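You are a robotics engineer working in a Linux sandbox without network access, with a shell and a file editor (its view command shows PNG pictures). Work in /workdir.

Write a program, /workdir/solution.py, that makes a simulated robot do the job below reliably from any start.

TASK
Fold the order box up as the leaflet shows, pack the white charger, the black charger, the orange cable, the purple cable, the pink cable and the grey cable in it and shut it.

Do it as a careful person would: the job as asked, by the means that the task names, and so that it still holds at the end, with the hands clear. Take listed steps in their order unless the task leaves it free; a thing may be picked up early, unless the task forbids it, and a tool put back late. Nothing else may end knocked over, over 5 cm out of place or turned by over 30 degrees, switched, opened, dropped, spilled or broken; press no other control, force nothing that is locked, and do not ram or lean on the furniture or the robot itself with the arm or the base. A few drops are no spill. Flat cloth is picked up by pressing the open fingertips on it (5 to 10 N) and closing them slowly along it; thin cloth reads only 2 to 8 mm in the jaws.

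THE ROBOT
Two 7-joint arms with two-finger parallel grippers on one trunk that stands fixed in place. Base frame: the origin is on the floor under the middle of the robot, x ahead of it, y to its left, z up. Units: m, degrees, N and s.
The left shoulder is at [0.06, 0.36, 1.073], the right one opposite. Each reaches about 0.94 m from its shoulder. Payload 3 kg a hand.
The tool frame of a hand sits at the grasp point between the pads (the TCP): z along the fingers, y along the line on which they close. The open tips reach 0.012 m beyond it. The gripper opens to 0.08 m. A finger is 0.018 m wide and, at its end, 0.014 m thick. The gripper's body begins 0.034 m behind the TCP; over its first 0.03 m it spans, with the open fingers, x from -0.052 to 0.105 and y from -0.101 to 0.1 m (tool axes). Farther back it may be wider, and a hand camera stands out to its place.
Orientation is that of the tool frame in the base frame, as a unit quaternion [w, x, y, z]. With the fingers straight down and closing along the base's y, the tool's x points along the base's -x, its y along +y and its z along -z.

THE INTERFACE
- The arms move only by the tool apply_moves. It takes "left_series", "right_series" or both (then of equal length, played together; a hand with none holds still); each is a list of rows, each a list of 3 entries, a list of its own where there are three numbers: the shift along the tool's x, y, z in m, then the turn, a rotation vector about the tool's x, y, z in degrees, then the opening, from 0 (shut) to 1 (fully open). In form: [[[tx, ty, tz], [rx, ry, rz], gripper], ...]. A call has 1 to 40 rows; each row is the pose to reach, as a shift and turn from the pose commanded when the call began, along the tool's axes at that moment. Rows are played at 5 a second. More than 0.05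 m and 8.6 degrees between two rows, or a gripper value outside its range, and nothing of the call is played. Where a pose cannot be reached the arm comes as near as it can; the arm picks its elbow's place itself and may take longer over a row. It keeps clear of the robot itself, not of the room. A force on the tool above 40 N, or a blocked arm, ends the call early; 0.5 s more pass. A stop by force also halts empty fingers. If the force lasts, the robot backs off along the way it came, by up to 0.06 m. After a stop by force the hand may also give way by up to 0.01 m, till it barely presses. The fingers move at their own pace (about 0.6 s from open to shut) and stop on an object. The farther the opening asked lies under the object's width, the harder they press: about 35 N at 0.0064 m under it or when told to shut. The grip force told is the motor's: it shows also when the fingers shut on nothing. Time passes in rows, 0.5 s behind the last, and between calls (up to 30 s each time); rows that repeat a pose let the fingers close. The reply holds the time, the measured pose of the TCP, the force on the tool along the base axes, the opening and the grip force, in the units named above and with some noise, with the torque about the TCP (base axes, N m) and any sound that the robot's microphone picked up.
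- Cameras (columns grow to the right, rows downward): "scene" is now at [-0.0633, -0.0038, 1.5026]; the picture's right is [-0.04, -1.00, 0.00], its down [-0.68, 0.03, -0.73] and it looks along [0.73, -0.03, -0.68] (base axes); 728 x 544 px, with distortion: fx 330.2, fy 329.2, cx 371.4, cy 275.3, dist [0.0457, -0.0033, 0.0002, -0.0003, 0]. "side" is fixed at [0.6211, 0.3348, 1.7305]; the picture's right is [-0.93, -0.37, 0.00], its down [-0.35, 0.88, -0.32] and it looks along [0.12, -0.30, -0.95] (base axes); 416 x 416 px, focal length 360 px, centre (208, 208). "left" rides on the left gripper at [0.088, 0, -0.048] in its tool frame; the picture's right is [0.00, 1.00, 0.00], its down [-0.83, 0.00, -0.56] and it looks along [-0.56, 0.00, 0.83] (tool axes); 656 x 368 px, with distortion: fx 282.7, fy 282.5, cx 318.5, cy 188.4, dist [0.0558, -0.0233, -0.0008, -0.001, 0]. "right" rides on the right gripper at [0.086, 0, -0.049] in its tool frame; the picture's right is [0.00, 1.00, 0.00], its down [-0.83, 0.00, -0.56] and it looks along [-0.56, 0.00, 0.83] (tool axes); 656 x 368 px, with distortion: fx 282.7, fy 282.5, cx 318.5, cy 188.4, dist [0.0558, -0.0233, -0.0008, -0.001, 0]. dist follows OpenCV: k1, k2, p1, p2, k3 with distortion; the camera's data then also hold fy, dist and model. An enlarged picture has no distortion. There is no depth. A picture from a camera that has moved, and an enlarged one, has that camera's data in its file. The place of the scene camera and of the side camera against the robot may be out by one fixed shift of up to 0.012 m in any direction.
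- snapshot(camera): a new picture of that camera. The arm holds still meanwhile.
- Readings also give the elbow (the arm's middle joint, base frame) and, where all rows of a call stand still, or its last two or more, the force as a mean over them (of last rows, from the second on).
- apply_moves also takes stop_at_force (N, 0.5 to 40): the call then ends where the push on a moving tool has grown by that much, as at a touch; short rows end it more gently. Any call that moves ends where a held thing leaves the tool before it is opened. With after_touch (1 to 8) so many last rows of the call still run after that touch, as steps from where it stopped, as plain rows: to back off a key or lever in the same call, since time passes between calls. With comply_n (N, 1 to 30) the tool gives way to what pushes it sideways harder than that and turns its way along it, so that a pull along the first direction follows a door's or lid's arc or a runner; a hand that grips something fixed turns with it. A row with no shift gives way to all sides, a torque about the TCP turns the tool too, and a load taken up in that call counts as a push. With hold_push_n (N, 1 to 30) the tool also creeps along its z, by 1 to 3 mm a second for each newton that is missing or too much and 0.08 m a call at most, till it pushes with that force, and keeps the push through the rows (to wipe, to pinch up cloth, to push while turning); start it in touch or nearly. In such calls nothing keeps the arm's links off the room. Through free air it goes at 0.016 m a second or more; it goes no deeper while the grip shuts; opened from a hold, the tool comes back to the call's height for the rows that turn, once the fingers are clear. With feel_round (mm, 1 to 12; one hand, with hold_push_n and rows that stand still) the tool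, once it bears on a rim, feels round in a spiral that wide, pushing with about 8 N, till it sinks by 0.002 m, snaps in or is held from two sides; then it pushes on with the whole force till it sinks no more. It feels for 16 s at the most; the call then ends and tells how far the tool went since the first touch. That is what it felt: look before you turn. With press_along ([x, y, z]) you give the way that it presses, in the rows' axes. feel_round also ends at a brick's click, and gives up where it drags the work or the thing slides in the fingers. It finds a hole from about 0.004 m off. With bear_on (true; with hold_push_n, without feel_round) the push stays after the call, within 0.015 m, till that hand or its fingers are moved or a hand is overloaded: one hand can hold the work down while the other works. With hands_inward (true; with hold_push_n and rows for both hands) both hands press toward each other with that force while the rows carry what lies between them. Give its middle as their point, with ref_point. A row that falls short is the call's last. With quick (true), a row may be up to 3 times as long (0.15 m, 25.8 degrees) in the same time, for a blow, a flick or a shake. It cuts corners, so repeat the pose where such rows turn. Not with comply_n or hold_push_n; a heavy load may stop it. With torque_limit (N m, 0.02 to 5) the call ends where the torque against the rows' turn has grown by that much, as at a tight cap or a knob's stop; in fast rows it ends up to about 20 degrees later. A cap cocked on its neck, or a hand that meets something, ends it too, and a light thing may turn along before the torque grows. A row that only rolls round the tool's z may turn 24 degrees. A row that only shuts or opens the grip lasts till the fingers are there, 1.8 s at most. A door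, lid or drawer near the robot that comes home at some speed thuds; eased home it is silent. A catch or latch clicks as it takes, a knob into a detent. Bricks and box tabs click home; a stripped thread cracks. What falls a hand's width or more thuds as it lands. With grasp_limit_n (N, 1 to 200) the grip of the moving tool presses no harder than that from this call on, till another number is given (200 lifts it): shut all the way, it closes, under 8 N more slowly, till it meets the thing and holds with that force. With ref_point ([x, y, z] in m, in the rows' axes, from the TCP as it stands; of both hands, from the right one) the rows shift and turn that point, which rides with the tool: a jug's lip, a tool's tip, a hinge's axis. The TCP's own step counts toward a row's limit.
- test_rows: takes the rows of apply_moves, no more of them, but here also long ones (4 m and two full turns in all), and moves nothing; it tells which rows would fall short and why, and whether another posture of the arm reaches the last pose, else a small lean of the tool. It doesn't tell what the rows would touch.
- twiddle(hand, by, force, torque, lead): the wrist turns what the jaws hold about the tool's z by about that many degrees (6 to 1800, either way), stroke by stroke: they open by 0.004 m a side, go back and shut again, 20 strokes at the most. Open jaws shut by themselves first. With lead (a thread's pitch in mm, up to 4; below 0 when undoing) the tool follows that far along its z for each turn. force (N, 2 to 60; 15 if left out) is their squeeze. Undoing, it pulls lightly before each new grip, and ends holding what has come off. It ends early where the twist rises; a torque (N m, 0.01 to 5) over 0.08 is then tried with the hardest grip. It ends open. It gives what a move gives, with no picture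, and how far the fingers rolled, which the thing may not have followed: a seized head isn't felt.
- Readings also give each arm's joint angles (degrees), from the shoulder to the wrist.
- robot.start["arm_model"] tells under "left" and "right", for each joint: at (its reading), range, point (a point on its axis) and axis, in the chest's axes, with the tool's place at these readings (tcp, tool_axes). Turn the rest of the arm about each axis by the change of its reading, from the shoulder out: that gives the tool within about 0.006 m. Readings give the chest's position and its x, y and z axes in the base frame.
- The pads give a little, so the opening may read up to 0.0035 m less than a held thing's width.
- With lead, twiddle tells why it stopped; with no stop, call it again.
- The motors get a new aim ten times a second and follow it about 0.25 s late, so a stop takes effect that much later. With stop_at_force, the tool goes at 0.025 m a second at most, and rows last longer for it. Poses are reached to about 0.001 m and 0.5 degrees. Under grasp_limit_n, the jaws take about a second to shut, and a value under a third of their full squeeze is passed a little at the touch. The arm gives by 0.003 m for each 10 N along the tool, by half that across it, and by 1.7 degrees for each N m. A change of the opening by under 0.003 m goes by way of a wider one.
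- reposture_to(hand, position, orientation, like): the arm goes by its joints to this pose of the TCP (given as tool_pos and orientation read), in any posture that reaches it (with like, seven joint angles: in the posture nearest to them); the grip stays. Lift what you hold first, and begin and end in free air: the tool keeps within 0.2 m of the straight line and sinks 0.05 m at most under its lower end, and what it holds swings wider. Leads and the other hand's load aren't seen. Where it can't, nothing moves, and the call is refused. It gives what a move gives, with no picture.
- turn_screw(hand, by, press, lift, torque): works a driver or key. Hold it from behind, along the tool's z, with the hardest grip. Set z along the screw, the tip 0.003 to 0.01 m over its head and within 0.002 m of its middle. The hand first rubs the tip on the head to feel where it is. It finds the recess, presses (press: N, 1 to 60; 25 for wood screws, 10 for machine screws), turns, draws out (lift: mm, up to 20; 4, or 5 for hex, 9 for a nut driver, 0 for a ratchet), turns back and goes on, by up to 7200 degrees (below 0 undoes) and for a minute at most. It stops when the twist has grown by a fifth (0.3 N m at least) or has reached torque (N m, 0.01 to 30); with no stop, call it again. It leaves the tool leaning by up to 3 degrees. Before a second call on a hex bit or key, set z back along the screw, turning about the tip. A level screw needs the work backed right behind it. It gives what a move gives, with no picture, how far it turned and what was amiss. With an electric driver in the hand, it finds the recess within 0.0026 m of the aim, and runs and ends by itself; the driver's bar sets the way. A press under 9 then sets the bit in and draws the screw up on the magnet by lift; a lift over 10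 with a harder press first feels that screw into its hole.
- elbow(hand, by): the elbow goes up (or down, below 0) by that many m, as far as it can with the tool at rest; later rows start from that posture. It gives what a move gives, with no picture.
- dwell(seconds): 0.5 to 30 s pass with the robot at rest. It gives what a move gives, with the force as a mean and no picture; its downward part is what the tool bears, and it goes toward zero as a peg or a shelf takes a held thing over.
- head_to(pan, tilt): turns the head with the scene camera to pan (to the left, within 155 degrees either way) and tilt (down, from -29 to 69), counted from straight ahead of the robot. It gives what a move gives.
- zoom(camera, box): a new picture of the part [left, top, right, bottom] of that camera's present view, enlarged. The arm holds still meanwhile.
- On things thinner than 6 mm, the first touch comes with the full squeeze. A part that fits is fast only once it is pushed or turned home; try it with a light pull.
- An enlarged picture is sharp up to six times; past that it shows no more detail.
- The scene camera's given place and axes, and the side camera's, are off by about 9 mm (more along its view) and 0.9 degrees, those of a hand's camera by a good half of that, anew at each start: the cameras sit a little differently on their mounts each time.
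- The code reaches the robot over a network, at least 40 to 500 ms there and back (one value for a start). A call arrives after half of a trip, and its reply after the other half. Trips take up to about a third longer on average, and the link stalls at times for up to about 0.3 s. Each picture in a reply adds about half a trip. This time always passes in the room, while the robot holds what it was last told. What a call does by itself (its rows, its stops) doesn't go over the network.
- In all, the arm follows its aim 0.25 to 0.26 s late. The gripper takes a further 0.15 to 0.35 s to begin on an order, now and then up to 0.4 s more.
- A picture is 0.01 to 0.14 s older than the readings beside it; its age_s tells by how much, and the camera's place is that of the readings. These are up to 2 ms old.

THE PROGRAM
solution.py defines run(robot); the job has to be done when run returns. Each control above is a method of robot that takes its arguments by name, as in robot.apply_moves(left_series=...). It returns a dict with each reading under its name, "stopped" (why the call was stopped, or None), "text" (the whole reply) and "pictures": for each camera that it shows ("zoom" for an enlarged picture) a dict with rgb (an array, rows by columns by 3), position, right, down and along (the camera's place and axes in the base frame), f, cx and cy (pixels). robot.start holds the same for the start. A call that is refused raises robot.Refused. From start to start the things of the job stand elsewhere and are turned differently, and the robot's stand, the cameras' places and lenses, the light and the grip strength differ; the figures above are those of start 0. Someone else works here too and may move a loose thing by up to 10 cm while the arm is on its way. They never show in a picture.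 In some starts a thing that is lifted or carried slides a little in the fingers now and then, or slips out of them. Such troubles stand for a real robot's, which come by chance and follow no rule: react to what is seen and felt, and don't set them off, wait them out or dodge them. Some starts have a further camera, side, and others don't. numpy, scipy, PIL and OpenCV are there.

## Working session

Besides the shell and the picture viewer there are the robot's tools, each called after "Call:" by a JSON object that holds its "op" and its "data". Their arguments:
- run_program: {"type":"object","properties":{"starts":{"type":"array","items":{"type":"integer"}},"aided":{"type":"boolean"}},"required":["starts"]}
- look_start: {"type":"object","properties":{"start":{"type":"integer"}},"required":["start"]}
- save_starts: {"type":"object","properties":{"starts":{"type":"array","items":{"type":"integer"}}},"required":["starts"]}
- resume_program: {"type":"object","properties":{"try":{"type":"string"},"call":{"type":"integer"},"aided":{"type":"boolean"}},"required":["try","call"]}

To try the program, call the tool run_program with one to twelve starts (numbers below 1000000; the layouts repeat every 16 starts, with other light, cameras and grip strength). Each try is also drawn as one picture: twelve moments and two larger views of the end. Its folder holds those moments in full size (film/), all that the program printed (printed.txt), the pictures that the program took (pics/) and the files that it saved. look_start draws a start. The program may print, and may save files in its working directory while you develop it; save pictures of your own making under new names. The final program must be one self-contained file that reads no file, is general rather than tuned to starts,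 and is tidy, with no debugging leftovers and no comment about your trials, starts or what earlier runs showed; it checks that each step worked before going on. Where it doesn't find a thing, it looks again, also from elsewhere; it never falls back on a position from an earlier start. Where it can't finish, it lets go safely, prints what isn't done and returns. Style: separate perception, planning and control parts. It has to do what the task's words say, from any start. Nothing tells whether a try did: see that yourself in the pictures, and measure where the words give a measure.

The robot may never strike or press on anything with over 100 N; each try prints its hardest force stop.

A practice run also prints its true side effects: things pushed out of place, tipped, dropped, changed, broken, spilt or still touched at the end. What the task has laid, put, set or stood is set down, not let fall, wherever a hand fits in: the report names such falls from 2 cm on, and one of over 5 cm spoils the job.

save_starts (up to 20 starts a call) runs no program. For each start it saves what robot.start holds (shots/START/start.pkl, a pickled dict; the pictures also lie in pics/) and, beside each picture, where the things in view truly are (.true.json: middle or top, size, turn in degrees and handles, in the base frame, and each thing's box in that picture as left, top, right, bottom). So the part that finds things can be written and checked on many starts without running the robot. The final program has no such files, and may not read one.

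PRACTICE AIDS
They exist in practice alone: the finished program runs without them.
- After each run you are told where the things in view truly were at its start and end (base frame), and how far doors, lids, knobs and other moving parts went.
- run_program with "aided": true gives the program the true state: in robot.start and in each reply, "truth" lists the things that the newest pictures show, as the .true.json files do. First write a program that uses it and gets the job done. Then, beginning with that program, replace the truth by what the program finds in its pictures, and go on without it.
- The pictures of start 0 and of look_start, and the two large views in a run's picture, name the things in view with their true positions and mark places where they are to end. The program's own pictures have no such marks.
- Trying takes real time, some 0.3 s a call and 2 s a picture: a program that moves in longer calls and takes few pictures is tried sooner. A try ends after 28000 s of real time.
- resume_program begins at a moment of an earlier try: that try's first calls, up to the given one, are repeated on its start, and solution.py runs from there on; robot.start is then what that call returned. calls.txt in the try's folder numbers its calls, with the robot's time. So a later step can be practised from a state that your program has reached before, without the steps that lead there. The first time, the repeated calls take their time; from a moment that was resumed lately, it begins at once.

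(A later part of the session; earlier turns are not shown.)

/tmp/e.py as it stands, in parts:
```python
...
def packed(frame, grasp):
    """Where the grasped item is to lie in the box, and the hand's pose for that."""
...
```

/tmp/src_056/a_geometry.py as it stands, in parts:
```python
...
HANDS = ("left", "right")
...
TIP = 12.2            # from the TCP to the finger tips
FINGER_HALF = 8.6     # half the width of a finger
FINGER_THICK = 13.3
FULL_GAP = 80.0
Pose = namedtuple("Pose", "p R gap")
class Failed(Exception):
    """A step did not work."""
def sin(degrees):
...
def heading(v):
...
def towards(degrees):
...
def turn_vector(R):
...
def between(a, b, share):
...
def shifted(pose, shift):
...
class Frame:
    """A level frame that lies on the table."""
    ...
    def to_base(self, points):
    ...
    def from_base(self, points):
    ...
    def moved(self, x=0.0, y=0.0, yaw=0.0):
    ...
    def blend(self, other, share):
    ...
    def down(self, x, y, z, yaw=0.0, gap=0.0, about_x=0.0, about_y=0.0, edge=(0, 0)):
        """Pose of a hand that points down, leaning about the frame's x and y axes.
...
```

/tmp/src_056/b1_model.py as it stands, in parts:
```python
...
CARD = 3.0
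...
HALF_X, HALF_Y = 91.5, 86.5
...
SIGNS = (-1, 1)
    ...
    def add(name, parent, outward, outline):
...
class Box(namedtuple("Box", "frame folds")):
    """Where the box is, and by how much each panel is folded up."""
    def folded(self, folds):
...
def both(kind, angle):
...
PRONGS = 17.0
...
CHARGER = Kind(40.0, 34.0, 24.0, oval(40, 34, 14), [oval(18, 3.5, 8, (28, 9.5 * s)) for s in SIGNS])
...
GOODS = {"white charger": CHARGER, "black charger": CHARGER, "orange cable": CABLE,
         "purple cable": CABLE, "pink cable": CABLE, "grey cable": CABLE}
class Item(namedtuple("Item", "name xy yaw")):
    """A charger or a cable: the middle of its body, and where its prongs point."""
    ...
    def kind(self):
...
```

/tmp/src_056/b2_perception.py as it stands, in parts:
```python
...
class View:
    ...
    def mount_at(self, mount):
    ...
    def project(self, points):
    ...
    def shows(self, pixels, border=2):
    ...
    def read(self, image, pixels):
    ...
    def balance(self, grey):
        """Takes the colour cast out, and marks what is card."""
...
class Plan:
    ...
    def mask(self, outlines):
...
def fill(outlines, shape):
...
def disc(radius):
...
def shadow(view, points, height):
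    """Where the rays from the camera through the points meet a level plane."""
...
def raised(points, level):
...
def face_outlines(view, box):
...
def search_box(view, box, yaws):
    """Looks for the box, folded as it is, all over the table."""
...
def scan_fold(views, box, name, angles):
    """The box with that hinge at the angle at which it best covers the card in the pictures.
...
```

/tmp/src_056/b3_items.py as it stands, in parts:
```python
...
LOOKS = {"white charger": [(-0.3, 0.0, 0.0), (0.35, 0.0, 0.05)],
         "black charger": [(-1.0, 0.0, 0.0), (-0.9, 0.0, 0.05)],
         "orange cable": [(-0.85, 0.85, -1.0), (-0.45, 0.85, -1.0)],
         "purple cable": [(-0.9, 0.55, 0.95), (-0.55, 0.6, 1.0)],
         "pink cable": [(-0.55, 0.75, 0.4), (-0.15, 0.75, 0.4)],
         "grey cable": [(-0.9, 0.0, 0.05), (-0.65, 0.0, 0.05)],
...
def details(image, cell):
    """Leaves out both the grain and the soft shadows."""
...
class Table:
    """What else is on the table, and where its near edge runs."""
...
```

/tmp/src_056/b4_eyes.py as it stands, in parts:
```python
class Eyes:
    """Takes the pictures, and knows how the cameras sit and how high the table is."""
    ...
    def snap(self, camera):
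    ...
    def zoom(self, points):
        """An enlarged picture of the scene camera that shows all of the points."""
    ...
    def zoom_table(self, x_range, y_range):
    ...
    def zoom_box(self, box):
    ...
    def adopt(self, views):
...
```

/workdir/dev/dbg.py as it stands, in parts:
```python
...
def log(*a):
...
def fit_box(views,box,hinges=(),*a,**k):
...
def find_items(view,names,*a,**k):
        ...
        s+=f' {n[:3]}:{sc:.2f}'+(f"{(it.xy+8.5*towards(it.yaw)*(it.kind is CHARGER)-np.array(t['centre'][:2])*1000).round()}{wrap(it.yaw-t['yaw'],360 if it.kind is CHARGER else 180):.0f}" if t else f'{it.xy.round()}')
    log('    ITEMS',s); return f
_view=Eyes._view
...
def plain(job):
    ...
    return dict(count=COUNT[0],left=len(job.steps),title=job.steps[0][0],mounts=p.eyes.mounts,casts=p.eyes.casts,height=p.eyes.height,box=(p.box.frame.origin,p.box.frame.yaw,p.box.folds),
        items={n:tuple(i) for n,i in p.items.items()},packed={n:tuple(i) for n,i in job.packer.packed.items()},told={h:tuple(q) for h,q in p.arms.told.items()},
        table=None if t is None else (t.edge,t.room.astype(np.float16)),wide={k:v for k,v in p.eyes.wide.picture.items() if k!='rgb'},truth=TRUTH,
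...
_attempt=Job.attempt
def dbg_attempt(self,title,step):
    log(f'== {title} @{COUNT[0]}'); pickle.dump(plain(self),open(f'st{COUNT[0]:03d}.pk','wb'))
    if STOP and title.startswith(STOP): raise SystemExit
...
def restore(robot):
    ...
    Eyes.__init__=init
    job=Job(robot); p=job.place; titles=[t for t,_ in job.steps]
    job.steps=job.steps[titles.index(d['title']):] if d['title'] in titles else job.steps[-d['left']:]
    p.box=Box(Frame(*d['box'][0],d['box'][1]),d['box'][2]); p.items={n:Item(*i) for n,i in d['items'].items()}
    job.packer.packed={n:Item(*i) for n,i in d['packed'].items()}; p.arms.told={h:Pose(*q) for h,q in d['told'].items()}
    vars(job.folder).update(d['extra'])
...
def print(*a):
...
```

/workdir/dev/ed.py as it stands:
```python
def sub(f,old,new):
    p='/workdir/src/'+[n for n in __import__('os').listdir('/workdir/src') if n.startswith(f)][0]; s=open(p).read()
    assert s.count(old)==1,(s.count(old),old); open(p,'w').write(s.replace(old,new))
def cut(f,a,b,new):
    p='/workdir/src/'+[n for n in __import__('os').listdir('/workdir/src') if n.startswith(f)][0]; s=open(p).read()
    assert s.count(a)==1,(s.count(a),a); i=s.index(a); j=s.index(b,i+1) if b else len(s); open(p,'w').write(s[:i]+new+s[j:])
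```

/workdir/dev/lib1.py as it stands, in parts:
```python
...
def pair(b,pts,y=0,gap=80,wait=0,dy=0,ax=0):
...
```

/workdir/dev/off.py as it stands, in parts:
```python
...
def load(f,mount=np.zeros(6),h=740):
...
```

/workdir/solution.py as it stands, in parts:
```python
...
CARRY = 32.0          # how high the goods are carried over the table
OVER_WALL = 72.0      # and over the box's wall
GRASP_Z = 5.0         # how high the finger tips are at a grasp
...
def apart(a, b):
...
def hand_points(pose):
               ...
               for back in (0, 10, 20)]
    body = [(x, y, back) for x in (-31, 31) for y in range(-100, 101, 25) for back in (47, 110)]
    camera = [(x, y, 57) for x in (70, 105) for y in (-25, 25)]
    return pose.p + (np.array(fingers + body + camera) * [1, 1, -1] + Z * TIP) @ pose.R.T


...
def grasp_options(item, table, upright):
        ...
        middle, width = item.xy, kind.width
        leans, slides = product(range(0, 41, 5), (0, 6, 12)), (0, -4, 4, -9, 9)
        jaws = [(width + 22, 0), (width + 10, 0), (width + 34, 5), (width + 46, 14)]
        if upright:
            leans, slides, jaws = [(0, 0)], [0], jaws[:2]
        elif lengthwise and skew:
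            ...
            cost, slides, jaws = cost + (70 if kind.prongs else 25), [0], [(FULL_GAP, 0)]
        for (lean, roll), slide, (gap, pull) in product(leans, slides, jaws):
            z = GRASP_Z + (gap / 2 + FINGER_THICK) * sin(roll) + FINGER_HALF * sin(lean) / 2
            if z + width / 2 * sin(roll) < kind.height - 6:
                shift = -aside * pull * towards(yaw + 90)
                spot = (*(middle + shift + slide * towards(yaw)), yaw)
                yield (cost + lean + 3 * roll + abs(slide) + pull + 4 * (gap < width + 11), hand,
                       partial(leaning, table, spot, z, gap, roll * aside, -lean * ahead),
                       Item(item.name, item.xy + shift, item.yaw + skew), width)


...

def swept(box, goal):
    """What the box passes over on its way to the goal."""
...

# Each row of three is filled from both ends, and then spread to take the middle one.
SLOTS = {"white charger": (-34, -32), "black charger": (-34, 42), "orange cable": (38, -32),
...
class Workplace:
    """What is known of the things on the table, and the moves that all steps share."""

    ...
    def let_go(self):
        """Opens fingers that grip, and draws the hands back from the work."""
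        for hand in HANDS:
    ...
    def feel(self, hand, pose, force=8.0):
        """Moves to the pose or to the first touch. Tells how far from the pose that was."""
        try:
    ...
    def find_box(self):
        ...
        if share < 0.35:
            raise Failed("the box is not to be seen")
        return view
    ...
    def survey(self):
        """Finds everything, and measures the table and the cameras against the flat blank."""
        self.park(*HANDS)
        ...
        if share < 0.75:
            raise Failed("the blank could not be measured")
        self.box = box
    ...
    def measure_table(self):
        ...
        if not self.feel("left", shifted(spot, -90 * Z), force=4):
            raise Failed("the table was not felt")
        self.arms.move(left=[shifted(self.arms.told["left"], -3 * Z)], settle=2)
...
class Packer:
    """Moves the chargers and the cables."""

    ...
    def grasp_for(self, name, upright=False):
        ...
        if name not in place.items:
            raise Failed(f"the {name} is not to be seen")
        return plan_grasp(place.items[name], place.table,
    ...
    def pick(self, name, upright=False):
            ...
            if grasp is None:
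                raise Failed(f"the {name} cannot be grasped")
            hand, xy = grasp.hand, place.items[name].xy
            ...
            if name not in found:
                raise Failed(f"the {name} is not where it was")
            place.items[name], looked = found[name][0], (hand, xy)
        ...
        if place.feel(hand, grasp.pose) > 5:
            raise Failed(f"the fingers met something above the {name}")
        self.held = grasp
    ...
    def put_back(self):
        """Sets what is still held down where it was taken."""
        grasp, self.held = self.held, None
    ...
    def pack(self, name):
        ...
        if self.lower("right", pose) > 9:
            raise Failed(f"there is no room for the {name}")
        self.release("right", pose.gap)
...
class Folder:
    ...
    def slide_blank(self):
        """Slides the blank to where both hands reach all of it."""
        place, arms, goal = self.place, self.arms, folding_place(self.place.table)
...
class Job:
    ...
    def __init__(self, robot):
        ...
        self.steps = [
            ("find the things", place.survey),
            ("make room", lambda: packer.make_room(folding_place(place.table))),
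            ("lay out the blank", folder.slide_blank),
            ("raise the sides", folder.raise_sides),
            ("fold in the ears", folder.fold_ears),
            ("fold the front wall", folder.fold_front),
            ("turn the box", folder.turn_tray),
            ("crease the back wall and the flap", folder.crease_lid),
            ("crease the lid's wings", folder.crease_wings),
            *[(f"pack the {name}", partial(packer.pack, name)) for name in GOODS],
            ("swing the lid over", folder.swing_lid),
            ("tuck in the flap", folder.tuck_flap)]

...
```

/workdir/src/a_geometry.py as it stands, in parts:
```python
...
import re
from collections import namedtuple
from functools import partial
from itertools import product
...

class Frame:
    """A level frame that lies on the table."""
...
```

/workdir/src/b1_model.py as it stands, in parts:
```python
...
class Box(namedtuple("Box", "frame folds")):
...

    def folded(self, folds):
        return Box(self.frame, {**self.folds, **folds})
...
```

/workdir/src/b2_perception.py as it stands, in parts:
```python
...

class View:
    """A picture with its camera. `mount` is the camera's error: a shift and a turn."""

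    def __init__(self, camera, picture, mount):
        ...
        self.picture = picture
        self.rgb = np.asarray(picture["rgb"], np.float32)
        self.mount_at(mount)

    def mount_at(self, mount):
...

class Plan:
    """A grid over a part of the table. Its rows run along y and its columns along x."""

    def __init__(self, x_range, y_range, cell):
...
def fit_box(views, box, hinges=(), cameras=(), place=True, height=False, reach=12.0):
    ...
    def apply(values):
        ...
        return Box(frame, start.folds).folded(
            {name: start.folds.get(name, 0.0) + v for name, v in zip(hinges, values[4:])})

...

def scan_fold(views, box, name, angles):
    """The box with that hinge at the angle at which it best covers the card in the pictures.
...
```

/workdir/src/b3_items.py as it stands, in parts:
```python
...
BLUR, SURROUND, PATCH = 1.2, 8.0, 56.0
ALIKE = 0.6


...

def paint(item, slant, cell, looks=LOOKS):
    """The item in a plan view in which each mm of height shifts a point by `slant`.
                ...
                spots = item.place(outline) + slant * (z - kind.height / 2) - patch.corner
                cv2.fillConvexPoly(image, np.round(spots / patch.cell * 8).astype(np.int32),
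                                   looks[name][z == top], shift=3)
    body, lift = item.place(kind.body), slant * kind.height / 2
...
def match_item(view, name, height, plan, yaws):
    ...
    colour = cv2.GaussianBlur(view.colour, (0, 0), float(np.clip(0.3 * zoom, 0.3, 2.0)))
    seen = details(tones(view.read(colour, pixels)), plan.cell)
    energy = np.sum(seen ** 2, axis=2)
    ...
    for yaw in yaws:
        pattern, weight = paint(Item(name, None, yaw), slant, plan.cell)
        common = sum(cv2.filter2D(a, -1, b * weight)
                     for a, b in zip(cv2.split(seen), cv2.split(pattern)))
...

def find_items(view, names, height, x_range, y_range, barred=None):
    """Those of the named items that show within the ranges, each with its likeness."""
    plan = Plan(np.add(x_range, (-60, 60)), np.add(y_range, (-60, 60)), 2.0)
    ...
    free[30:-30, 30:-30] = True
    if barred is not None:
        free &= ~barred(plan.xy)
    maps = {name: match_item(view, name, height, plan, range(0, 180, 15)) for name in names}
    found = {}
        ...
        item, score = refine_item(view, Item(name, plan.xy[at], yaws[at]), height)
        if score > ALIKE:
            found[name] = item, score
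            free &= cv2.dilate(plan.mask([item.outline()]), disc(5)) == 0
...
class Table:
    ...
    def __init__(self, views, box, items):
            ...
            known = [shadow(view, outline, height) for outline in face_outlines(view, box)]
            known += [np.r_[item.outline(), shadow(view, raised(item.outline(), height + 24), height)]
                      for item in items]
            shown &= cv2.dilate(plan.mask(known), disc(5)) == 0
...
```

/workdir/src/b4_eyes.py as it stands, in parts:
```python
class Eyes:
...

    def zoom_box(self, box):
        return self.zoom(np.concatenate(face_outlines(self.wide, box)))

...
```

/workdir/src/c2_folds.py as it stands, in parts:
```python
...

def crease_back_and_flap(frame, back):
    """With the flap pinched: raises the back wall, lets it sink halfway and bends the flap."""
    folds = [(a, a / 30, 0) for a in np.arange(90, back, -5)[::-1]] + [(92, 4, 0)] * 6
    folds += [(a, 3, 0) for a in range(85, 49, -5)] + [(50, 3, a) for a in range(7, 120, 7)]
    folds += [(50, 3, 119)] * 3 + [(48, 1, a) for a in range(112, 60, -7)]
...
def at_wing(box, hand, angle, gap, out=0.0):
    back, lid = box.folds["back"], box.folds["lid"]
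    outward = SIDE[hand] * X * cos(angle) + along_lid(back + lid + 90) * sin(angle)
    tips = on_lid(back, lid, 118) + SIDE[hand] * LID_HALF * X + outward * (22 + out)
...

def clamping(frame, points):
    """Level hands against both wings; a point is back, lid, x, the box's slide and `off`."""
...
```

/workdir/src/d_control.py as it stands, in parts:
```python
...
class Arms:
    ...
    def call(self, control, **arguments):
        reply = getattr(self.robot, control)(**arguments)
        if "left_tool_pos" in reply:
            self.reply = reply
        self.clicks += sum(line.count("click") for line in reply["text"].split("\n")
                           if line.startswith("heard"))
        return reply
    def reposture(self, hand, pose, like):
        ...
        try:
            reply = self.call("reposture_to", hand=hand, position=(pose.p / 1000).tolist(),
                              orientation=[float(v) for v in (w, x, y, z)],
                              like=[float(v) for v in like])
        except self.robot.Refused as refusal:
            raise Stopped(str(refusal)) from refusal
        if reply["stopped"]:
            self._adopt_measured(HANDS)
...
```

View /tmp/a.png

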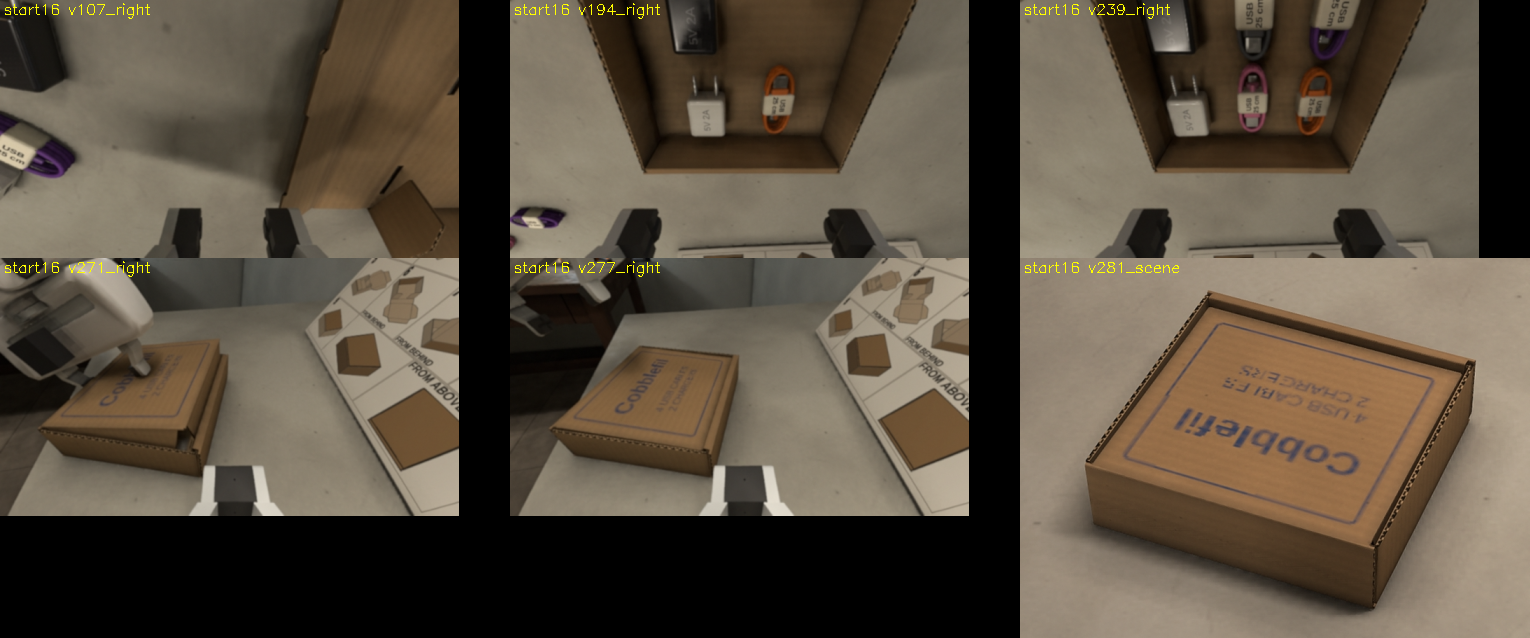

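```bash
cd /workdir; cat > dev/t9.py <<'EOF'
exec(open('/workdir/dev/vf.py').read().split("if __name__")[0])
def neutral(v,mode):
    m=v.card>0
    c=np.median(v.colour[m],axis=0)
    if mode==1: c=c/ c.prod()**(1/3)
    w=cv2.GaussianBlur(v.card,(0,0),1.0)[...,None]
    return (v.colour/(1+w*(c-1))).astype(np.float32),c
for s in (16,22,23):
    run=f'/workdir/runs/057_start{s}'; c=pickle.load(open(run+'/cal.pk','rb'))
    fs=[f for f in sorted(glob.glob(run+'/v*right.pkl')) if pickle.load(open(f,'rb'))['where'][0].startswith('pack')]
    for f in (fs[0],fs[2],fs[-1]):
        for mode in (0,1,2):
            v=load(f,c['right'],c['height']); B=tframe(v.d); cc=''
            if mode: v.colour,cc=neutral(v,mode)
            ALIKE=0.2
            r=find_items(v,GOODS,743,B.xy[0]+[-100,100],B.xy[1]+[-100,100],barred=lambda xy:np.abs((xy-B.xy)@B.R[:2,:2]).max(-1)>76)
            print(s,f[-14:-10],mode,' '.join(f"{n[:3]}:{r[n][1]:.2f}/{np.linalg.norm(r[n][0].xy+8.5*towards(r[n][0].yaw)*(GOODS[n] is CHARGER)-np.array(v.d['truth'][n]['centre'][:2])*1000):.0f}" for n in GOODS if n in r),cc)
EOF
python3 dev/t9.py; cat > dev/t10.py <<'EOF'
exec(open('/workdir/dev/vf.py').read().split("if __name__")[0])
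for s in (16,17,19,20,21,22,23,24):
    run=f'/workdir/runs/057_start{s}'; c=pickle.load(open(run+'/cal.pk','rb'))
    f=[f for f in sorted(glob.glob(run+'/v*right.pkl')) if pickle.load(open(f,'rb'))['where'][0].startswith('fold_front')][0]
    n=int(f[-13:-10]); d=pickle.load(open([g for g in sorted(glob.glob(run+'/fit*')) if int(g[-6:-3])<n][-1],'rb'))
    b=Box(Frame(*d['o'],d['yaw']),d['folds']).folded({'rim':30,'inner':3,**both('side',86)})
    v=load(f,c['right'],c['height']); b=scan_fold([v],b,'rim',range(0,60,8)); b2,q=fit_box([v],b,['rim'],place=False,reach=10)
    print(s,b.folds['rim'],round(b2.folds['rim']),round(q,2),v.d['truth']['wall top']['now'])
EOF
python3 dev/t10.py
```

```text
16 v168 0 whi:0.35/84 bla:0.41/261 ora:0.22/320 gre:0.36/367 
16 v168 1 whi:0.35/84 bla:0.37/261 ora:0.22/276 gre:0.40/367 [1.29 1.02 0.76]
16 v168 2 whi:0.34/101 bla:0.45/293 ora:0.23/271 gre:0.34/336 [0.46 0.37 0.27]
16 v194 0 whi:0.41/1 bla:0.41/96 ora:0.78/1 pin:0.21/505 gre:0.35/385 
16 v194 1 whi:0.45/1 bla:0.37/96 ora:0.75/0 pin:0.22/505 gre:0.38/385 [1.33 1.03 0.73]
16 v194 2 whi:0.48/1 bla:0.57/2 ora:0.76/0 pur:0.22/380 pin:0.21/493 gre:0.49/374 [0.43 0.33 0.24]
16 v239 0 whi:0.35/2 bla:0.28/45 ora:0.73/1 pur:0.45/1 pin:0.52/1 gre:0.25/99 
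16 v239 1 whi:0.38/2 bla:0.26/87 ora:0.70/2 pur:0.44/3 pin:0.55/1 gre:0.31/64 [1.34 1.04 0.72]
16 v239 2 bla:0.35/41 ora:0.70/2 pur:0.55/2 pin:0.54/1 gre:0.35/104 [0.39 0.3  0.21]
22 v207 0 whi:0.60/3 bla:0.36/229 ora:0.20/243 gre:0.28/379 
22 v207 1 whi:0.67/3 bla:0.40/302 ora:0.22/271 gre:0.26/321 [1.25 1.01 0.79]
22 v207 2 whi:0.69/2 bla:0.22/227 ora:0.21/297 gre:0.33/338 [0.53 0.43 0.34]
22 v241 0 whi:0.61/3 bla:0.35/78 ora:0.73/2 gre:0.40/369 
22 v241 1 whi:0.67/3 bla:0.32/38 ora:0.72/2 pin:0.22/306 gre:0.25/321 [1.26 1.02 0.78]
22 v241 2 whi:0.63/2 bla:0.42/1 ora:0.74/3 gre:0.34/372 [0.49 0.39 0.3 ]
22 v297 0 whi:0.50/2 bla:0.32/39 ora:0.71/2 pur:0.34/37 pin:0.62/2 gre:0.31/35 
22 v297 1 whi:0.50/2 bla:0.31/39 ora:0.69/2 pur:0.33/37 pin:0.65/2 gre:0.32/35 [1.3  1.02 0.76]
22 v297 2 bla:0.29/74 ora:0.72/3 pur:0.35/38 pin:0.69/2 gre:0.43/37 [0.45 0.35 0.26]
23 v196 0 whi:0.39/85 bla:0.29/259 ora:0.22/289 gre:0.39/282 
23 v196 1 whi:0.38/85 bla:0.27/259 ora:0.25/264 gre:0.42/282 [1.27 1.03 0.76]
23 v196 2 whi:0.37/102 bla:0.40/299 gre:0.32/315 [0.44 0.36 0.26]
23 v222 0 whi:0.24/102 bla:0.29/105 ora:0.72/1 pin:0.24/346 gre:0.41/274 
23 v222 1 whi:0.45/1 bla:0.27/105 ora:0.70/1 pin:0.22/350 gre:0.26/370 [1.3  1.03 0.74]
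23 v222 2 whi:0.22/40 bla:0.39/70 ora:0.71/2 gre:0.38/288 [0.4  0.32 0.23]
23 v267 0 whi:0.37/2 bla:0.26/87 ora:0.70/0 pur:0.49/1 pin:0.55/0 gre:0.33/66 
23 v267 1 whi:0.39/2 bla:0.26/87 ora:0.68/1 pur:0.48/1 pin:0.57/0 gre:0.34/66 [1.33 1.02 0.74]
23 v267 2 bla:0.28/72 ora:0.70/1 pur:0.58/96 pin:0.33/41 gre:0.42/37 [0.37 0.28 0.21]
16 30 31 0.89 29.7
17 32.0 32 0.0 31.4
19 30 32 0.77 29.0
20 16.0 17 0.92 0.7
21 24.0 20 0.78 0.5
22 32.0 32 1.0 29.0
23 30 30 1.0 29.2
24 32.0 33 1.0 32.2
```

```bash
cd /workdir; cat > dev/t9.py <<'EOF'
exec(open('/workdir/dev/vf.py').read().split("if __name__")[0])
_t=tones; _p=paint; L0=dict(LOOKS)
for s in (16,22,23):
    run=f'/workdir/runs/057_start{s}'; c=pickle.load(open(run+'/cal.pk','rb'))
    v=load(run+'/v022_scene.pkl'); print('card',np.median(v.colour[v.card>0],axis=0),np.median(tones(v.colour)[v.card>0],axis=0))
    fs=[f for f in sorted(glob.glob(run+'/v*right.pkl')) if pickle.load(open(f,'rb'))['where'][0].startswith('pack')]
    for f in (fs[2],fs[-1]):
        for wl in (1,0.5,0.25):
            v=load(f,c['right'],c['height']); B=tframe(v.d); W=np.float32([wl,1,1])
            v.colour=v.colour*(0.62/np.median(v.colour[v.card>0][:,1]))
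            g=np.median(_t(v.colour)[v.card>0],axis=0)
            tones=lambda x:_t(x)*W
            paint=lambda i,s,c:_p(i,s,c,{n:[((np.array(t)-g)*W).tolist() for t in l] for n,l in L0.items()})
            ALIKE=0.2
            r=find_items(v,GOODS,743,B.xy[0]+[-100,100],B.xy[1]+[-100,100],barred=lambda xy:np.abs((xy-B.xy)@B.R[:2,:2]).max(-1)>76)
            print(s,f[-14:-10],wl,' '.join(f"{n[:3]}:{r[n][1]:.2f}/{np.linalg.norm(r[n][0].xy+8.5*towards(r[n][0].yaw)*(GOODS[n] is CHARGER)-np.array(v.d['truth'][n]['centre'][:2])*1000):.0f}" for n in GOODS if n in r),g)
            tones=_t
EOF
python3 dev/t9.py
```

```text
card [0.87 0.72 0.57] [-0.26  0.3  -0.37]
16 v194 1 whi:0.64/3 bla:0.38/3 ora:0.70/1 pin:0.24/510 gre:0.23/452 [-0.41  0.38 -0.53]
16 v194 0.5 whi:0.71/3 bla:0.53/2 ora:0.70/1 pin:0.21/511 gre:0.27/452 [-0.41  0.38 -0.53]
16 v194 0.25 whi:0.76/4 bla:0.61/2 ora:0.69/0 pin:0.20/511 gre:0.30/452 [-0.41  0.38 -0.53]
16 v239 1 whi:0.56/3 ora:0.62/1 pur:0.59/1 pin:0.63/0 gre:0.52/1 [-0.41  0.42 -0.59]
16 v239 0.5 whi:0.65/3 bla:0.34/4 ora:0.62/1 pur:0.64/1 pin:0.70/1 gre:0.59/1 [-0.41  0.42 -0.59]
16 v239 0.25 whi:0.73/4 bla:0.46/4 ora:0.62/1 pur:0.66/1 pin:0.73/1 gre:0.64/1 [-0.41  0.42 -0.59]
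card [0.82 0.69 0.55] [-0.31  0.28 -0.4 ]
22 v241 1 whi:0.76/2 ora:0.70/1 pin:0.21/285 gre:0.22/451 [-0.4   0.36 -0.45]
22 v241 0.5 whi:0.77/3 bla:0.26/3 ora:0.70/2 gre:0.23/457 [-0.4   0.36 -0.45]
22 v241 0.25 whi:0.81/3 bla:0.29/3 ora:0.70/2 gre:0.25/455 [-0.4   0.36 -0.45]
22 v297 1 whi:0.63/1 ora:0.65/1 pur:0.47/37 pin:0.72/2 gre:0.25/67 [-0.4   0.37 -0.47]
22 v297 0.5 whi:0.68/3 bla:0.21/3 ora:0.66/2 pur:0.38/38 pin:0.79/3 gre:0.41/5 [-0.4   0.37 -0.47]
22 v297 0.25 whi:0.74/3 bla:0.25/3 ora:0.66/2 pur:0.40/38 pin:0.81/3 gre:0.46/5 [-0.4   0.37 -0.47]
card [0.81 0.68 0.54] [-0.31  0.28 -0.4 ]
23 v222 1 whi:0.64/3 bla:0.23/129 ora:0.66/0 pin:0.36/388 gre:0.26/369 [-0.41  0.39 -0.51]
23 v222 0.5 whi:0.70/4 bla:0.29/105 ora:0.65/1 gre:0.45/311 [-0.41  0.39 -0.51]
23 v222 0.25 whi:0.76/4 bla:0.48/94 ora:0.65/1 gre:0.50/311 [-0.41  0.39 -0.51]
23 v267 1 whi:0.55/4 ora:0.62/1 pur:0.60/1 pin:0.64/1 gre:0.57/1 [-0.4   0.4  -0.53]
23 v267 0.5 whi:0.63/4 bla:0.22/11 ora:0.62/0 pur:0.64/1 pin:0.72/2 gre:0.62/1 [-0.4   0.4  -0.53]
23 v267 0.25 whi:0.69/4 bla:0.25/4 ora:0.62/0 pur:0.66/1 pin:0.75/2 gre:0.65/1 [-0.4   0.4  -0.53]
```

```bash
cd /workdir; cat > /tmp/p.py <<'EOF'
import sys; sys.path.insert(0,'/workdir/dev')
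from ed import *
sub('a_','from collections import namedtuple\n','from collections import Counter, namedtuple\nfrom copy import copy\n')
# ---- perception
sub('b2','''class View:
''','''# What the goods lie on: its lightness, redness and blueness, and how much each of them tells.
Ground = namedtuple("Ground", "tone weight")
TABLE_GROUND = Ground(np.zeros(3), np.float32([1, 1, 1]))
CARD_GROUND = Ground(np.array([-0.38, 0.36, -0.48]), np.float32([0.3, 1, 1]))


class View:
''')
sub('b2','''        self.rgb = np.asarray(picture["rgb"], np.float32)
''','''        self.rgb = np.asarray(picture["rgb"], np.float32)
        self.ground = TABLE_GROUND
''')
sub('b2','''

class Plan:''','''
    def on_card(self):
        """The same view, set for things that lie on the card."""
        view = copy(self)
        view.ground = CARD_GROUND
        if self.card.any():
            view.colour = self.colour * np.float32(0.64 / np.median(self.colour[self.card > 0, 1]))
        return view


class Plan:''')
cut('b2','def scan_fold',None,'''def choose_folds(views, box, options):
    """The box, folded in the way in which it best covers the card in the pictures.

    Among options that look alike, the earlier one is taken.
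    """
    boxes = [box.folded(folds) for folds in options]
    scores = np.zeros(len(boxes))
    for view in views:
        rows, columns = view.card.shape
        shown = view.shows(np.dstack(np.meshgrid(range(columns), range(rows))))
        area = (np.linalg.norm(view.position - box.frame.origin) / view.picture["f"]) ** 2
        evidence = area * (view.card - 0.5) * shown
        for i, option in enumerate(boxes):
            shape = fill([view.project(o) for o in face_outlines(view, option)], view.card.shape)
            scores[i] += evidence[shape > 0].sum()
    return boxes[int(np.argmax(scores > scores.max() - 300))]


def scan_fold(views, box, name):
    now = box.angle(name)
    angles = sorted([now, *range(0, 121, 8)], key=lambda angle: abs(angle - now))
    return choose_folds(views, box, [{name: angle} for angle in angles])


''')
sub('b2','start.folds.get(name, 0.0) + v','start.angle(name) + v')
sub('b1','''    def folded(self''','''    def angle(self, name):
        return self.folds.get(name, 0.0)

    def holds(self, xy):
        """Tells which of the points lie well within the base."""
        return abs((xy - self.frame.xy) @ self.frame.R[:2, :2]).max(axis=-1) < HALF_Y - 8

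    def folded(self''')
sub('b3','def paint(item, slant, cell, looks=LOOKS):','def paint(item, slant, cell, ground):')
sub('b3','''                cv2.fillConvexPoly(image, np.round(spots / patch.cell * 8).astype(np.int32),
                                   looks[name][z == top], shift=3)''','''                tone = (LOOKS[name][z == top] - ground.tone) * ground.weight
                cv2.fillConvexPoly(image, np.round(spots / patch.cell * 8).astype(np.int32),
                                   tone.tolist(), shift=3)''')
sub('b3','details(tones(view.read(colour, pixels)), plan.cell)','details(tones(view.read(colour, pixels)) * view.ground.weight, plan.cell)')
sub('b3','slant, plan.cell)\n        common','slant, plan.cell, view.ground)\n        common')
sub('b3','''    if barred is not None:
        free &= ~barred(plan.xy)
''','''    free &= cv2.dilate(plan.mask([item.outline() for item in known]), disc(3)) == 0
''')
sub('b3','y_range, barred=None):\n    """Those of the named items that show within the ranges, each with its likeness."""','y_range, known=()):\n    """The named items that show within the ranges, beside the known ones, with their likeness."""')
sub('b3','''        if score > ALIKE:
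''','''        if score > view.ground.alike and free[at]:
''')
sub('b3','ALIKE = 0.6\n','')
sub('b2','''# What the goods lie on: its lightness, redness and blueness, and how much each of them tells.
Ground = namedtuple("Ground", "tone weight")''','''# What the goods lie on: its lightness, redness and blueness, how much each of these counts,
# and how alike a thing must look there to be taken for an item.
Ground = namedtuple("Ground", "tone weight alike")''')
sub('b2','np.float32([1, 1, 1]))','np.float32([1, 1, 1]), 0.6)')
sub('b2','np.float32([0.3, 1, 1]))','np.float32([0.3, 1, 1]), 0.5)')
sub('b3','''            known += [np.r_[item.outline(), shadow(view, raised(item.outline(), height + 24), height)]
                      for item in items]''','''            known += [np.r_[outline, shadow(view, raised(outline, height + 24), height)]
                      for outline in map(Item.outline, items)]''')
# ---- planning
sub('c1',"OVER_WALL = 72.0      # and over the box's wall","OVER_WALL = 62.0      # and over the walls of the box")
sub('c1','''    body = [(x, y, back)''','''    roots = [(x, s * (pose.gap / 2 + 28), back)
             for x in (-10, 10) for s in SIGNS for back in (25, 40)]
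    body = [(x, y, back)''')
sub('c1','''    return pose.p + (np.array(fingers + body + camera) * [1, 1, -1] + Z * TIP) @ pose.R.T''','''    points = np.array(fingers + roots + body + camera)
    return pose.p + (points * [1, 1, -1] + Z * TIP) @ pose.R.T''')
sub('c1','''        for (lean, roll), slide, (gap, pull) in product(leans, slides, jaws):
            z = GRASP_Z + (gap / 2 + FINGER_THICK) * sin(roll) + FINGER_HALF * sin(lean) / 2
''','''        for (lean, roll, rise), slide, (gap, pull) in product(leans, slides, jaws):
            z = (GRASP_Z + rise + (gap / 2 + FINGER_THICK) * sin(roll)
                 + FINGER_HALF * sin(lean) / 2)
''')
sub('c1','''        leans, slides = product(range(0, 41, 5), (0, 6, 12)), (0, -4, 4, -9, 9)
''','''        leans = [(0, 0, CARD), *product(range(0, 41, 5), (0, 6, 12), [0])]
        slides = (0, -4, 4, -9, 9)
''')
sub('c1','= [(0, 0)], [0], jaws[:2]','= leans[:2], [0], jaws[:2]')
sub('c1','''                yield (cost + lean + 3 * roll + abs(slide) + pull + 4 * (gap < width + 11), hand,
''','''                extra = lean + 3 * (roll + rise) + abs(slide) + pull + 4 * (gap < width + 11)
                yield (cost + extra, hand,
''')
cut('c1','# Each row of three',None,'''def carry_route(hand, start, goal, box):
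    """To above the goal: low over the table, and higher only over the walls of the box."""
    halfway = route(hand, start, goal, 0)[1]
    count = int(max(np.linalg.norm(halfway.p - start.p) / 20,
                    np.linalg.norm(turn_vector(start.R.T @ halfway.R)) / 7.5)) + 2
    poses = [between(a, b, share) for a, b in ((start, halfway), (halfway, goal))
             for share in np.linspace(0, 1, count)[:-1]] + [goal, goal]
    points = np.array([pose.p for pose in poses])
    walls = [outline for outline, height in footprint(box) if height > 20]
    away = distances(points, np.concatenate(walls)) if walls else np.inf
    points[:, 2] = goal.p[2] + np.interp(away, (50, 100), (OVER_WALL, CARRY))
    return [pose._replace(p=point, gap=0) for pose, point in zip(poses, points)]


def in_the_way(item, taken):
    outline = item.outline()
    return outline[:, 1].max() > STORE_Y or min(apart(outline, other) for other, _ in taken) < 8


ROWS = (-32, 42)    # the goods lie in two rows of three
Slot = namedtuple("Slot", "x y between")


def plan_slot(frame, kind, packed):
    """Where the next item goes: a row is filled from both ends, and then in the middle."""
    rows = [[], []]
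    for item in packed:
        x, y, _ = frame.from_base([*item.xy, 0])
        rows[int(y > np.mean(ROWS))].append((x, y, item.kind.width / 2))
    row, y = min(zip(rows, ROWS), key=lambda pair: len(pair[0]))
    if len(row) < 2:
        end = 51 - kind.width / 2
        return Slot(-end if row and row[0][0] > 0 else end, y, None)
    (x0, y0, half0), (x1, y1, half1) = min(row), max(row)
    x = float(np.clip((x0 + half0 + x1 - half1) / 2, -25, 25))
    return Slot(x, y, (y0 + y1) / 2)


def in_slot(frame, slot, grasp):
    """Where the grasped item is to lie in the box, and the hand's pose for that."""
    yaw = frame.yaw - 90 + grasp.item.yaw - heading(-grasp.pose.R[:, 0])
    y = slot.y - PRONGS / 2 * sin(yaw - frame.yaw) * bool(grasp.item.kind.prongs)
    return (Item(grasp.item.name, frame.to_base([slot.x, y, 0])[:2], yaw),
            frame.down(slot.x, y, GRASP_Z + CARD, -90, grasp.width + 5))


def spreading(frame, slot):
    """Shut fingers go down between two items, and push them apart as they open."""
    gaps = (0, 12, 20, 28, 36, 44, 52, 58, 58, 58, 58, 50, 50)
    return [frame.down(slot.x, slot.between, z, -90, gap)
            for z, gap in [(45, 0), *product([9], gaps)]]


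def looking_into(frame):
    return frame.down(0, 10, 165, -90, FULL_GAP)


''')
sub('c2','''def crease_back_and_flap(frame, back):''','''def crease_back_and_flap(frame, back, flap):''')
sub('c2','''    folds = [(a, a / 30, 0) for a in np.arange(90, back, -5)[::-1]] + [(92, 4, 0)] * 6
''','''    folds = [(a, a / 30, max(flap + back - a, 0)) for a in np.arange(90, back, -5)[::-1]]
    folds += [(92, 4, 0)] * 6
''')
sub('c2','''    back, lid = box.folds["back"], box.folds["lid"]
    outward''','''    back, lid = box.angle("back"), box.angle("lid")
    outward''')
sub('c2','''    back, lid = box.folds["back"], box.folds["lid"]
    points''','''    back, lid = box.angle("back"), box.angle("lid")
    points''')
sub('c2','''def clamping(frame''','''def crease_wing(box, hand, angle):
    """With the wing pinched: bends it over and brings it back to where it will rest."""
    angles = [*np.arange(105, angle, -7)[::-1], 105, 105, *range(98, 55, -7)]
    return [at_wing(box, hand, a, 0) for a in angles]


def leave_wing(box, hand):
    points = [(56, 24)] * 4 + [(56, 24, 50), (30, 24, 60), (0, 24, 60)]
    return [at_wing(box, hand, *point) for point in points]


def clamping(frame''')
# ---- control
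sub('d_','''        reply = getattr(self.robot, control)(**arguments)
''','''        try:
            reply = getattr(self.robot, control)(**arguments)
        except self.robot.Refused as refusal:
            raise Stopped(str(refusal)) from refusal
''')
cut('d_','''        try:
            reply = self.call("reposture_to"''','''        if reply["stopped"]''','''        reply = self.call("reposture_to", hand=hand, position=(pose.p / 1000).tolist(),
                          orientation=[float(v) for v in (w, x, y, z)],
                          like=[float(v) for v in like])
''')
EOF
python3 /tmp/p.py
cat > src/e_job.py <<'EOF'
class Workplace:
    """What is known of the things on the table, and the moves that all steps share."""

    PARKED = (-15, -33, -27, 150, -16, 61, -30)    # joints of the right arm
    MIRRORED = (1, -1, -1, 1, -1, 1, -1)
    GOODS_AREA = (540, 1000), (-560, 220)
    WORK_AREA = (470, 1080), (-560, 620)

    def __init__(self, robot):
        self.arms = Arms(robot)
        self.eyes = Eyes(self.arms.call)
        self.box = Box(Frame(700, 100, self.eyes.height), {})
        self.items = {}
        self.table = None

    @property
    def top(self):
        return Frame(0, 0, self.eyes.height)

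    def travel(self, level=90.0, **goals):
        self.arms.move(settle=1, **{
            hand: route(hand, self.arms.told[hand], goal, self.eyes.height + level)
            for hand, goal in goals.items()})

    def park(self, *hands):
        goals = {hand: parked(self.top, hand) for hand in hands}
        for hand in hands:
            pose = self.arms.told[hand]
            if pose.R[2, 2] > -0.6:
                back = shifted(pose, -40 * pose.R[:, 2])
                high = shifted(back, Z * max(self.eyes.height + 250 - back.p[2], 0))
                self.arms.move(**{hand: [back, high]})
                like = np.multiply(self.PARKED, self.MIRRORED if hand == "left" else 1)
                self.arms.reposture(hand, goals[hand], like)
        self.travel(level=200, **{hand: goal for hand, goal in goals.items()
                                  if np.linalg.norm(self.arms.told[hand].p - goal.p) > 25})

    def let_go(self):
        """Opens fingers that grip, and draws the hands back from the work."""
        arms = self.arms
        arms.grip(**{hand: min(arms.gap(hand) + 16, FULL_GAP) for hand in HANDS
                     if arms.gap(hand) > arms.told[hand].gap + 1.5})
        arms.move(step=10, grasp_limit_n=200, **{
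            hand: [shifted(pose, -60 * pose.R[:, 2])] for hand, pose in arms.told.items()
            if pose.p[2] < self.eyes.height + 240})

    def feel(self, hand, pose, force=8.0):
        """Moves to the pose or to the first touch. Tells how far from the pose that was."""
        try:
            self.arms.move(step=4, settle=1, carrying=True, stop_at_force=force, **{hand: [pose]})
        except Slipped:
            raise
        except Stopped:
            return float(np.linalg.norm(self.arms.pose(hand).p - pose.p))
        return 0.0

    def see_box(self, cameras=HANDS, hinges=(), options=(), reach=14.0):
        """Measures the box's place and the named hinges. `options` are ways it may be folded."""
        views = [self.eyes.zoom_box(self.box, options) if camera == "scene"
                 else self.eyes.snap(camera) for camera in cameras]
        box = choose_folds(views, self.box, options) if options else self.box
        box, share = fit_box(views, box, reach=reach)
        if hinges:
            for name in hinges:
                box = scan_fold(views, box, name)
            box, share = fit_box(views, box, hinges, reach=10)
        if share < 0.45:
            raise Failed("the box is not where it was, or not as it should be")
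        self.box = box
        return views

    def find_box(self, options=()):
        """Looks for the box all over the table."""
        view = self.eyes.zoom_table(*self.WORK_AREA)
        yaws = self.box.frame.yaw + np.arange(-72, 73, 4)
        box, share = max((fit_box([view], search_box(view, self.box.folded(folds), yaws),
                                  height=self.table is None, reach=16)
                          for folds in ({}, *options)), key=lambda fit: fit[1])
        if share < 0.3:
            raise Failed("the box is not to be seen")
        self.box = box
        return view

    def others(self, *names):
        return [item for item in self.items.values() if item.name not in names]

    def spot_goods(self, view, names, x_range, y_range):
        """Notes where the named items lie, on the table or on the card. Tells which don't show."""
        height, known = self.eyes.height, self.others(*names)
        found = find_items(view, names, height, x_range, y_range, known)
        doubtful = [name for name in names if name not in found or on_card(self.box, found[name][0])]
        known += [item for name, (item, _) in found.items() if name not in doubtful]
        more = find_items(view.on_card(), doubtful, height + CARD, x_range, y_range, known)
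        found.update({name: match for name, match in more.items() if on_card(self.box, match[0])})
        self.items.update({name: item for name, (item, _) in found.items()})
        return [name for name in names if name not in found]

    def look_into_box(self, names):
        """Measures the box and what is in it. Tells which of the named items don't show there."""
        self.travel(right=looking_into(self.box.frame))
        view = self.see_box(["right", "scene"])[0].on_card()
        found = find_items(view, names, self.eyes.height + CARD, *around(self.box.frame.xy, 95),
                           self.others(*names))
        inside = {name: item for name, (item, _) in found.items() if self.box.holds(item.xy)}
        self.items.update(inside)
        return [name for name in names if name not in inside]

    def find_goods(self, names):
        """Looks for the items from afar, then in the box, then from near by all over the table."""
        self.park(*HANDS)
        view = self.eyes.zoom_table(*self.GOODS_AREA)
        missing = self.spot_goods(view, list(names), *self.GOODS_AREA)
        if missing and self.box.angle("front") > 45:
            missing = self.look_into_box(missing)
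        for xy in np.array(list(product((640, 850), (-400, -240, -80, 80))), float):
            if missing:
                self.travel(right=looking(self.top, "right", xy, bearing("right", xy), 260, 40, 750))
                near = self.eyes.snap("right")
                for shift in product((-80, 0, 80), (-40, 40)):
                    missing = self.spot_goods(near, missing, *around(xy + shift, 42))
        for name in missing:
            self.items.pop(name, None)
        return view

    def survey(self):
        """Finds everything, and measures the table and the cameras against the flat blank."""
        self.park(*HANDS)
        scene = self.find_box()
        first, views = self.box.frame, []
        for hand, side in SIDE.items():
            for yaw, y in ((-10, 150), (50, 60), (110, 40)):
                spot = first.to_base([0, side * y, 0])
                self.travel(**{hand: looking(self.top, hand, spot, -side * yaw, 190, 60, 750)})
                views.append(self.eyes.snap(hand))
            if hand == "left":
                self.measure_table()
            self.park(hand)
        for view in views:
            self.eyes.balance(view)
        box, _ = fit_box(views, Box(Frame(*first.xy, self.eyes.height, first.yaw), {}), reach=40)
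        for reach in (18, 10):
            box, share = fit_box(views, box, cameras=HANDS, reach=reach)
        if share < 0.75:
            raise Failed("the blank could not be measured")
        self.box = box
        error = scene.axes @ (box.frame.origin - first.origin)
        scene.mount_at(scene.mount + np.r_[error, 0, 0, 0])
        self.eyes.adopt(views + [scene])
        fit_box([scene, self.eyes.zoom_box(box)], box, cameras=("scene",), place=False, reach=10)
        self.eyes.adopt([scene])
        self.table = Table([scene, self.find_goods(GOODS)], box, self.items.values())

    def measure_table(self):
        frame = self.box.frame
        spot = looking(self.top, "left", frame.to_base([0, 40, 0]), -45, 0, 0, 740)._replace(gap=0)
        spot = shifted(spot, Z * (frame.origin[2] - self.eyes.height))
        self.travel(left=shifted(spot, 55 * Z))
        if not self.feel("left", shifted(spot, -90 * Z), force=4):
            raise Failed("the table was not felt")
        self.arms.move(left=[shifted(self.arms.told["left"], -3 * Z)], settle=2)
        self.eyes.height = self.arms.pose("left").p[2] - TIP - CARD


class Packer:
    """Moves the chargers and the cables."""

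    def __init__(self, place):
        self.place, self.arms, self.eyes = place, place.arms, place.eyes
        self.packed = set()
        self.moves = Counter()
        self.held = None

    def loose(self):
        return [name for name in GOODS if name not in self.packed]

    def grasp_for(self, name, upright=False):
        place = self.place
        if name not in place.items:
            raise Failed(f"the {name} is not to be seen")
        return plan_grasp(place.items[name], place.table,
                          as_things(place.others(name)) + footprint(place.box), upright)

    def aim(self, name, upright):
        """Looks at the item from near by, with the hand that is to take it."""
        place, looked = self.place, None
        for _ in range(4):
            grasp = self.grasp_for(name, upright)
            if grasp is None:
                return None
            hand, xy = grasp.hand, place.items[name].xy
            if looked and looked[0] == hand and np.linalg.norm(xy - looked[1]) < 20:
                break
            place.park(*(other for other in HANDS if other != hand))
            if place.box.holds(xy) and hand == "right":
                missing = place.look_into_box([name])
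            else:
                place.travel(**{hand: looking_at_item(place.top, grasp)})
                missing = place.spot_goods(self.eyes.snap(hand), [name], *around(xy, 40))
            if missing:
                raise Failed(f"the {name} is not where it was")
            looked = hand, xy
        return grasp

    def pick(self, grasp):
        arms, hand, name = self.arms, grasp.hand, grasp.item.name
        above = carry_route(hand, grasp.pose, grasp.pose, self.place.box)[0]
        ready, here = above._replace(gap=grasp.pose.gap), arms.told[hand]
        arms.move(**{hand: route(hand, here, ready._replace(p=here.p), 0)
                     + [shifted(ready, 30 * Z), ready]})
        if self.place.feel(hand, grasp.pose) > 5:
            raise Failed(f"the fingers met something above the {name}")
        self.held = grasp
        arms.grip(**{hand: 0})
        arms.move(carrying=True, step=12, **{hand: [above]})
        if arms.gap(hand) < 12:
            raise Failed(f"the {name} is not in the fingers")

    def bring(self, hand, pose):
        """Carries what is held there and lowers it till it stands. Tells how early that was."""
        path = carry_route(hand, self.arms.told[hand], pose, self.place.box)
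        self.arms.move(carrying=True, step=28, **{hand: path})
        early = self.place.feel(hand, shifted(pose._replace(gap=0), -Z), force=5)
        if self.arms.gap(hand) < 3:
            raise Slipped("the fingers are empty")
        return early

    def release(self, hand, gap):
        self.arms.grip(**{hand: min(max(gap, self.arms.gap(hand) + 5), FULL_GAP)})
        self.held = None
        here = self.arms.told[hand]
        self.arms.move(step=15, **{hand: [shifted(here, -70 * here.R[:, 2])]})

    def put_back(self):
        """Sets what is still held down where it was taken."""
        grasp = self.held
        if grasp and self.arms.gap(grasp.hand) > 3:
            self.bring(grasp.hand, grasp.pose)
            self.release(grasp.hand, grasp.pose.gap)
        self.held = None

    def put_aside(self, name, taken):
        place, grasp = self.place, self.aim(name, upright=False)
        if grasp is None:
            raise Failed(f"the {name} cannot be grasped")
        goal = plan_spot(grasp, place.table, as_things(place.others(name)) + taken)
        if goal is not None:
            self.pick(grasp)
            pose = carried(grasp, goal)
            if self.bring(grasp.hand, pose) > 12:
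                raise Failed(f"something lies where the {name} was to go")
            self.release(grasp.hand, pose.gap)
            place.items[name] = goal
        self.moves[name] += 1

    def next_stray(self, taken):
        """The nearest item that is in the way of the folding, or awkward to take later."""
        items = sorted(self.place.items.values(),
                       key=lambda item: np.linalg.norm(item.xy - SHOULDERS["right"][:2]))
        for item in items:
            if (self.moves[item.name] < 3 and self.grasp_for(item.name)
                    and (in_the_way(item, taken) or not self.grasp_for(item.name, upright=True))):
                return item.name
        return None

    def make_room(self):
        taken = swept(self.place.box, folding_place(self.place.table))
        while name := self.next_stray(taken):
            self.put_aside(name, taken)

    def room_made(self):
        self.place.find_goods(GOODS)
        return not self.next_stray(swept(self.place.box, folding_place(self.place.table)))

    def free(self, name):
        """Brings the item, or else its nearest neighbour, to where it can be taken."""
        place = self.place
        xy = place.items[name].xy
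        near = sorted((item for item in place.others(*self.packed) if self.grasp_for(item.name)),
                      key=lambda item: np.linalg.norm(item.xy - xy))
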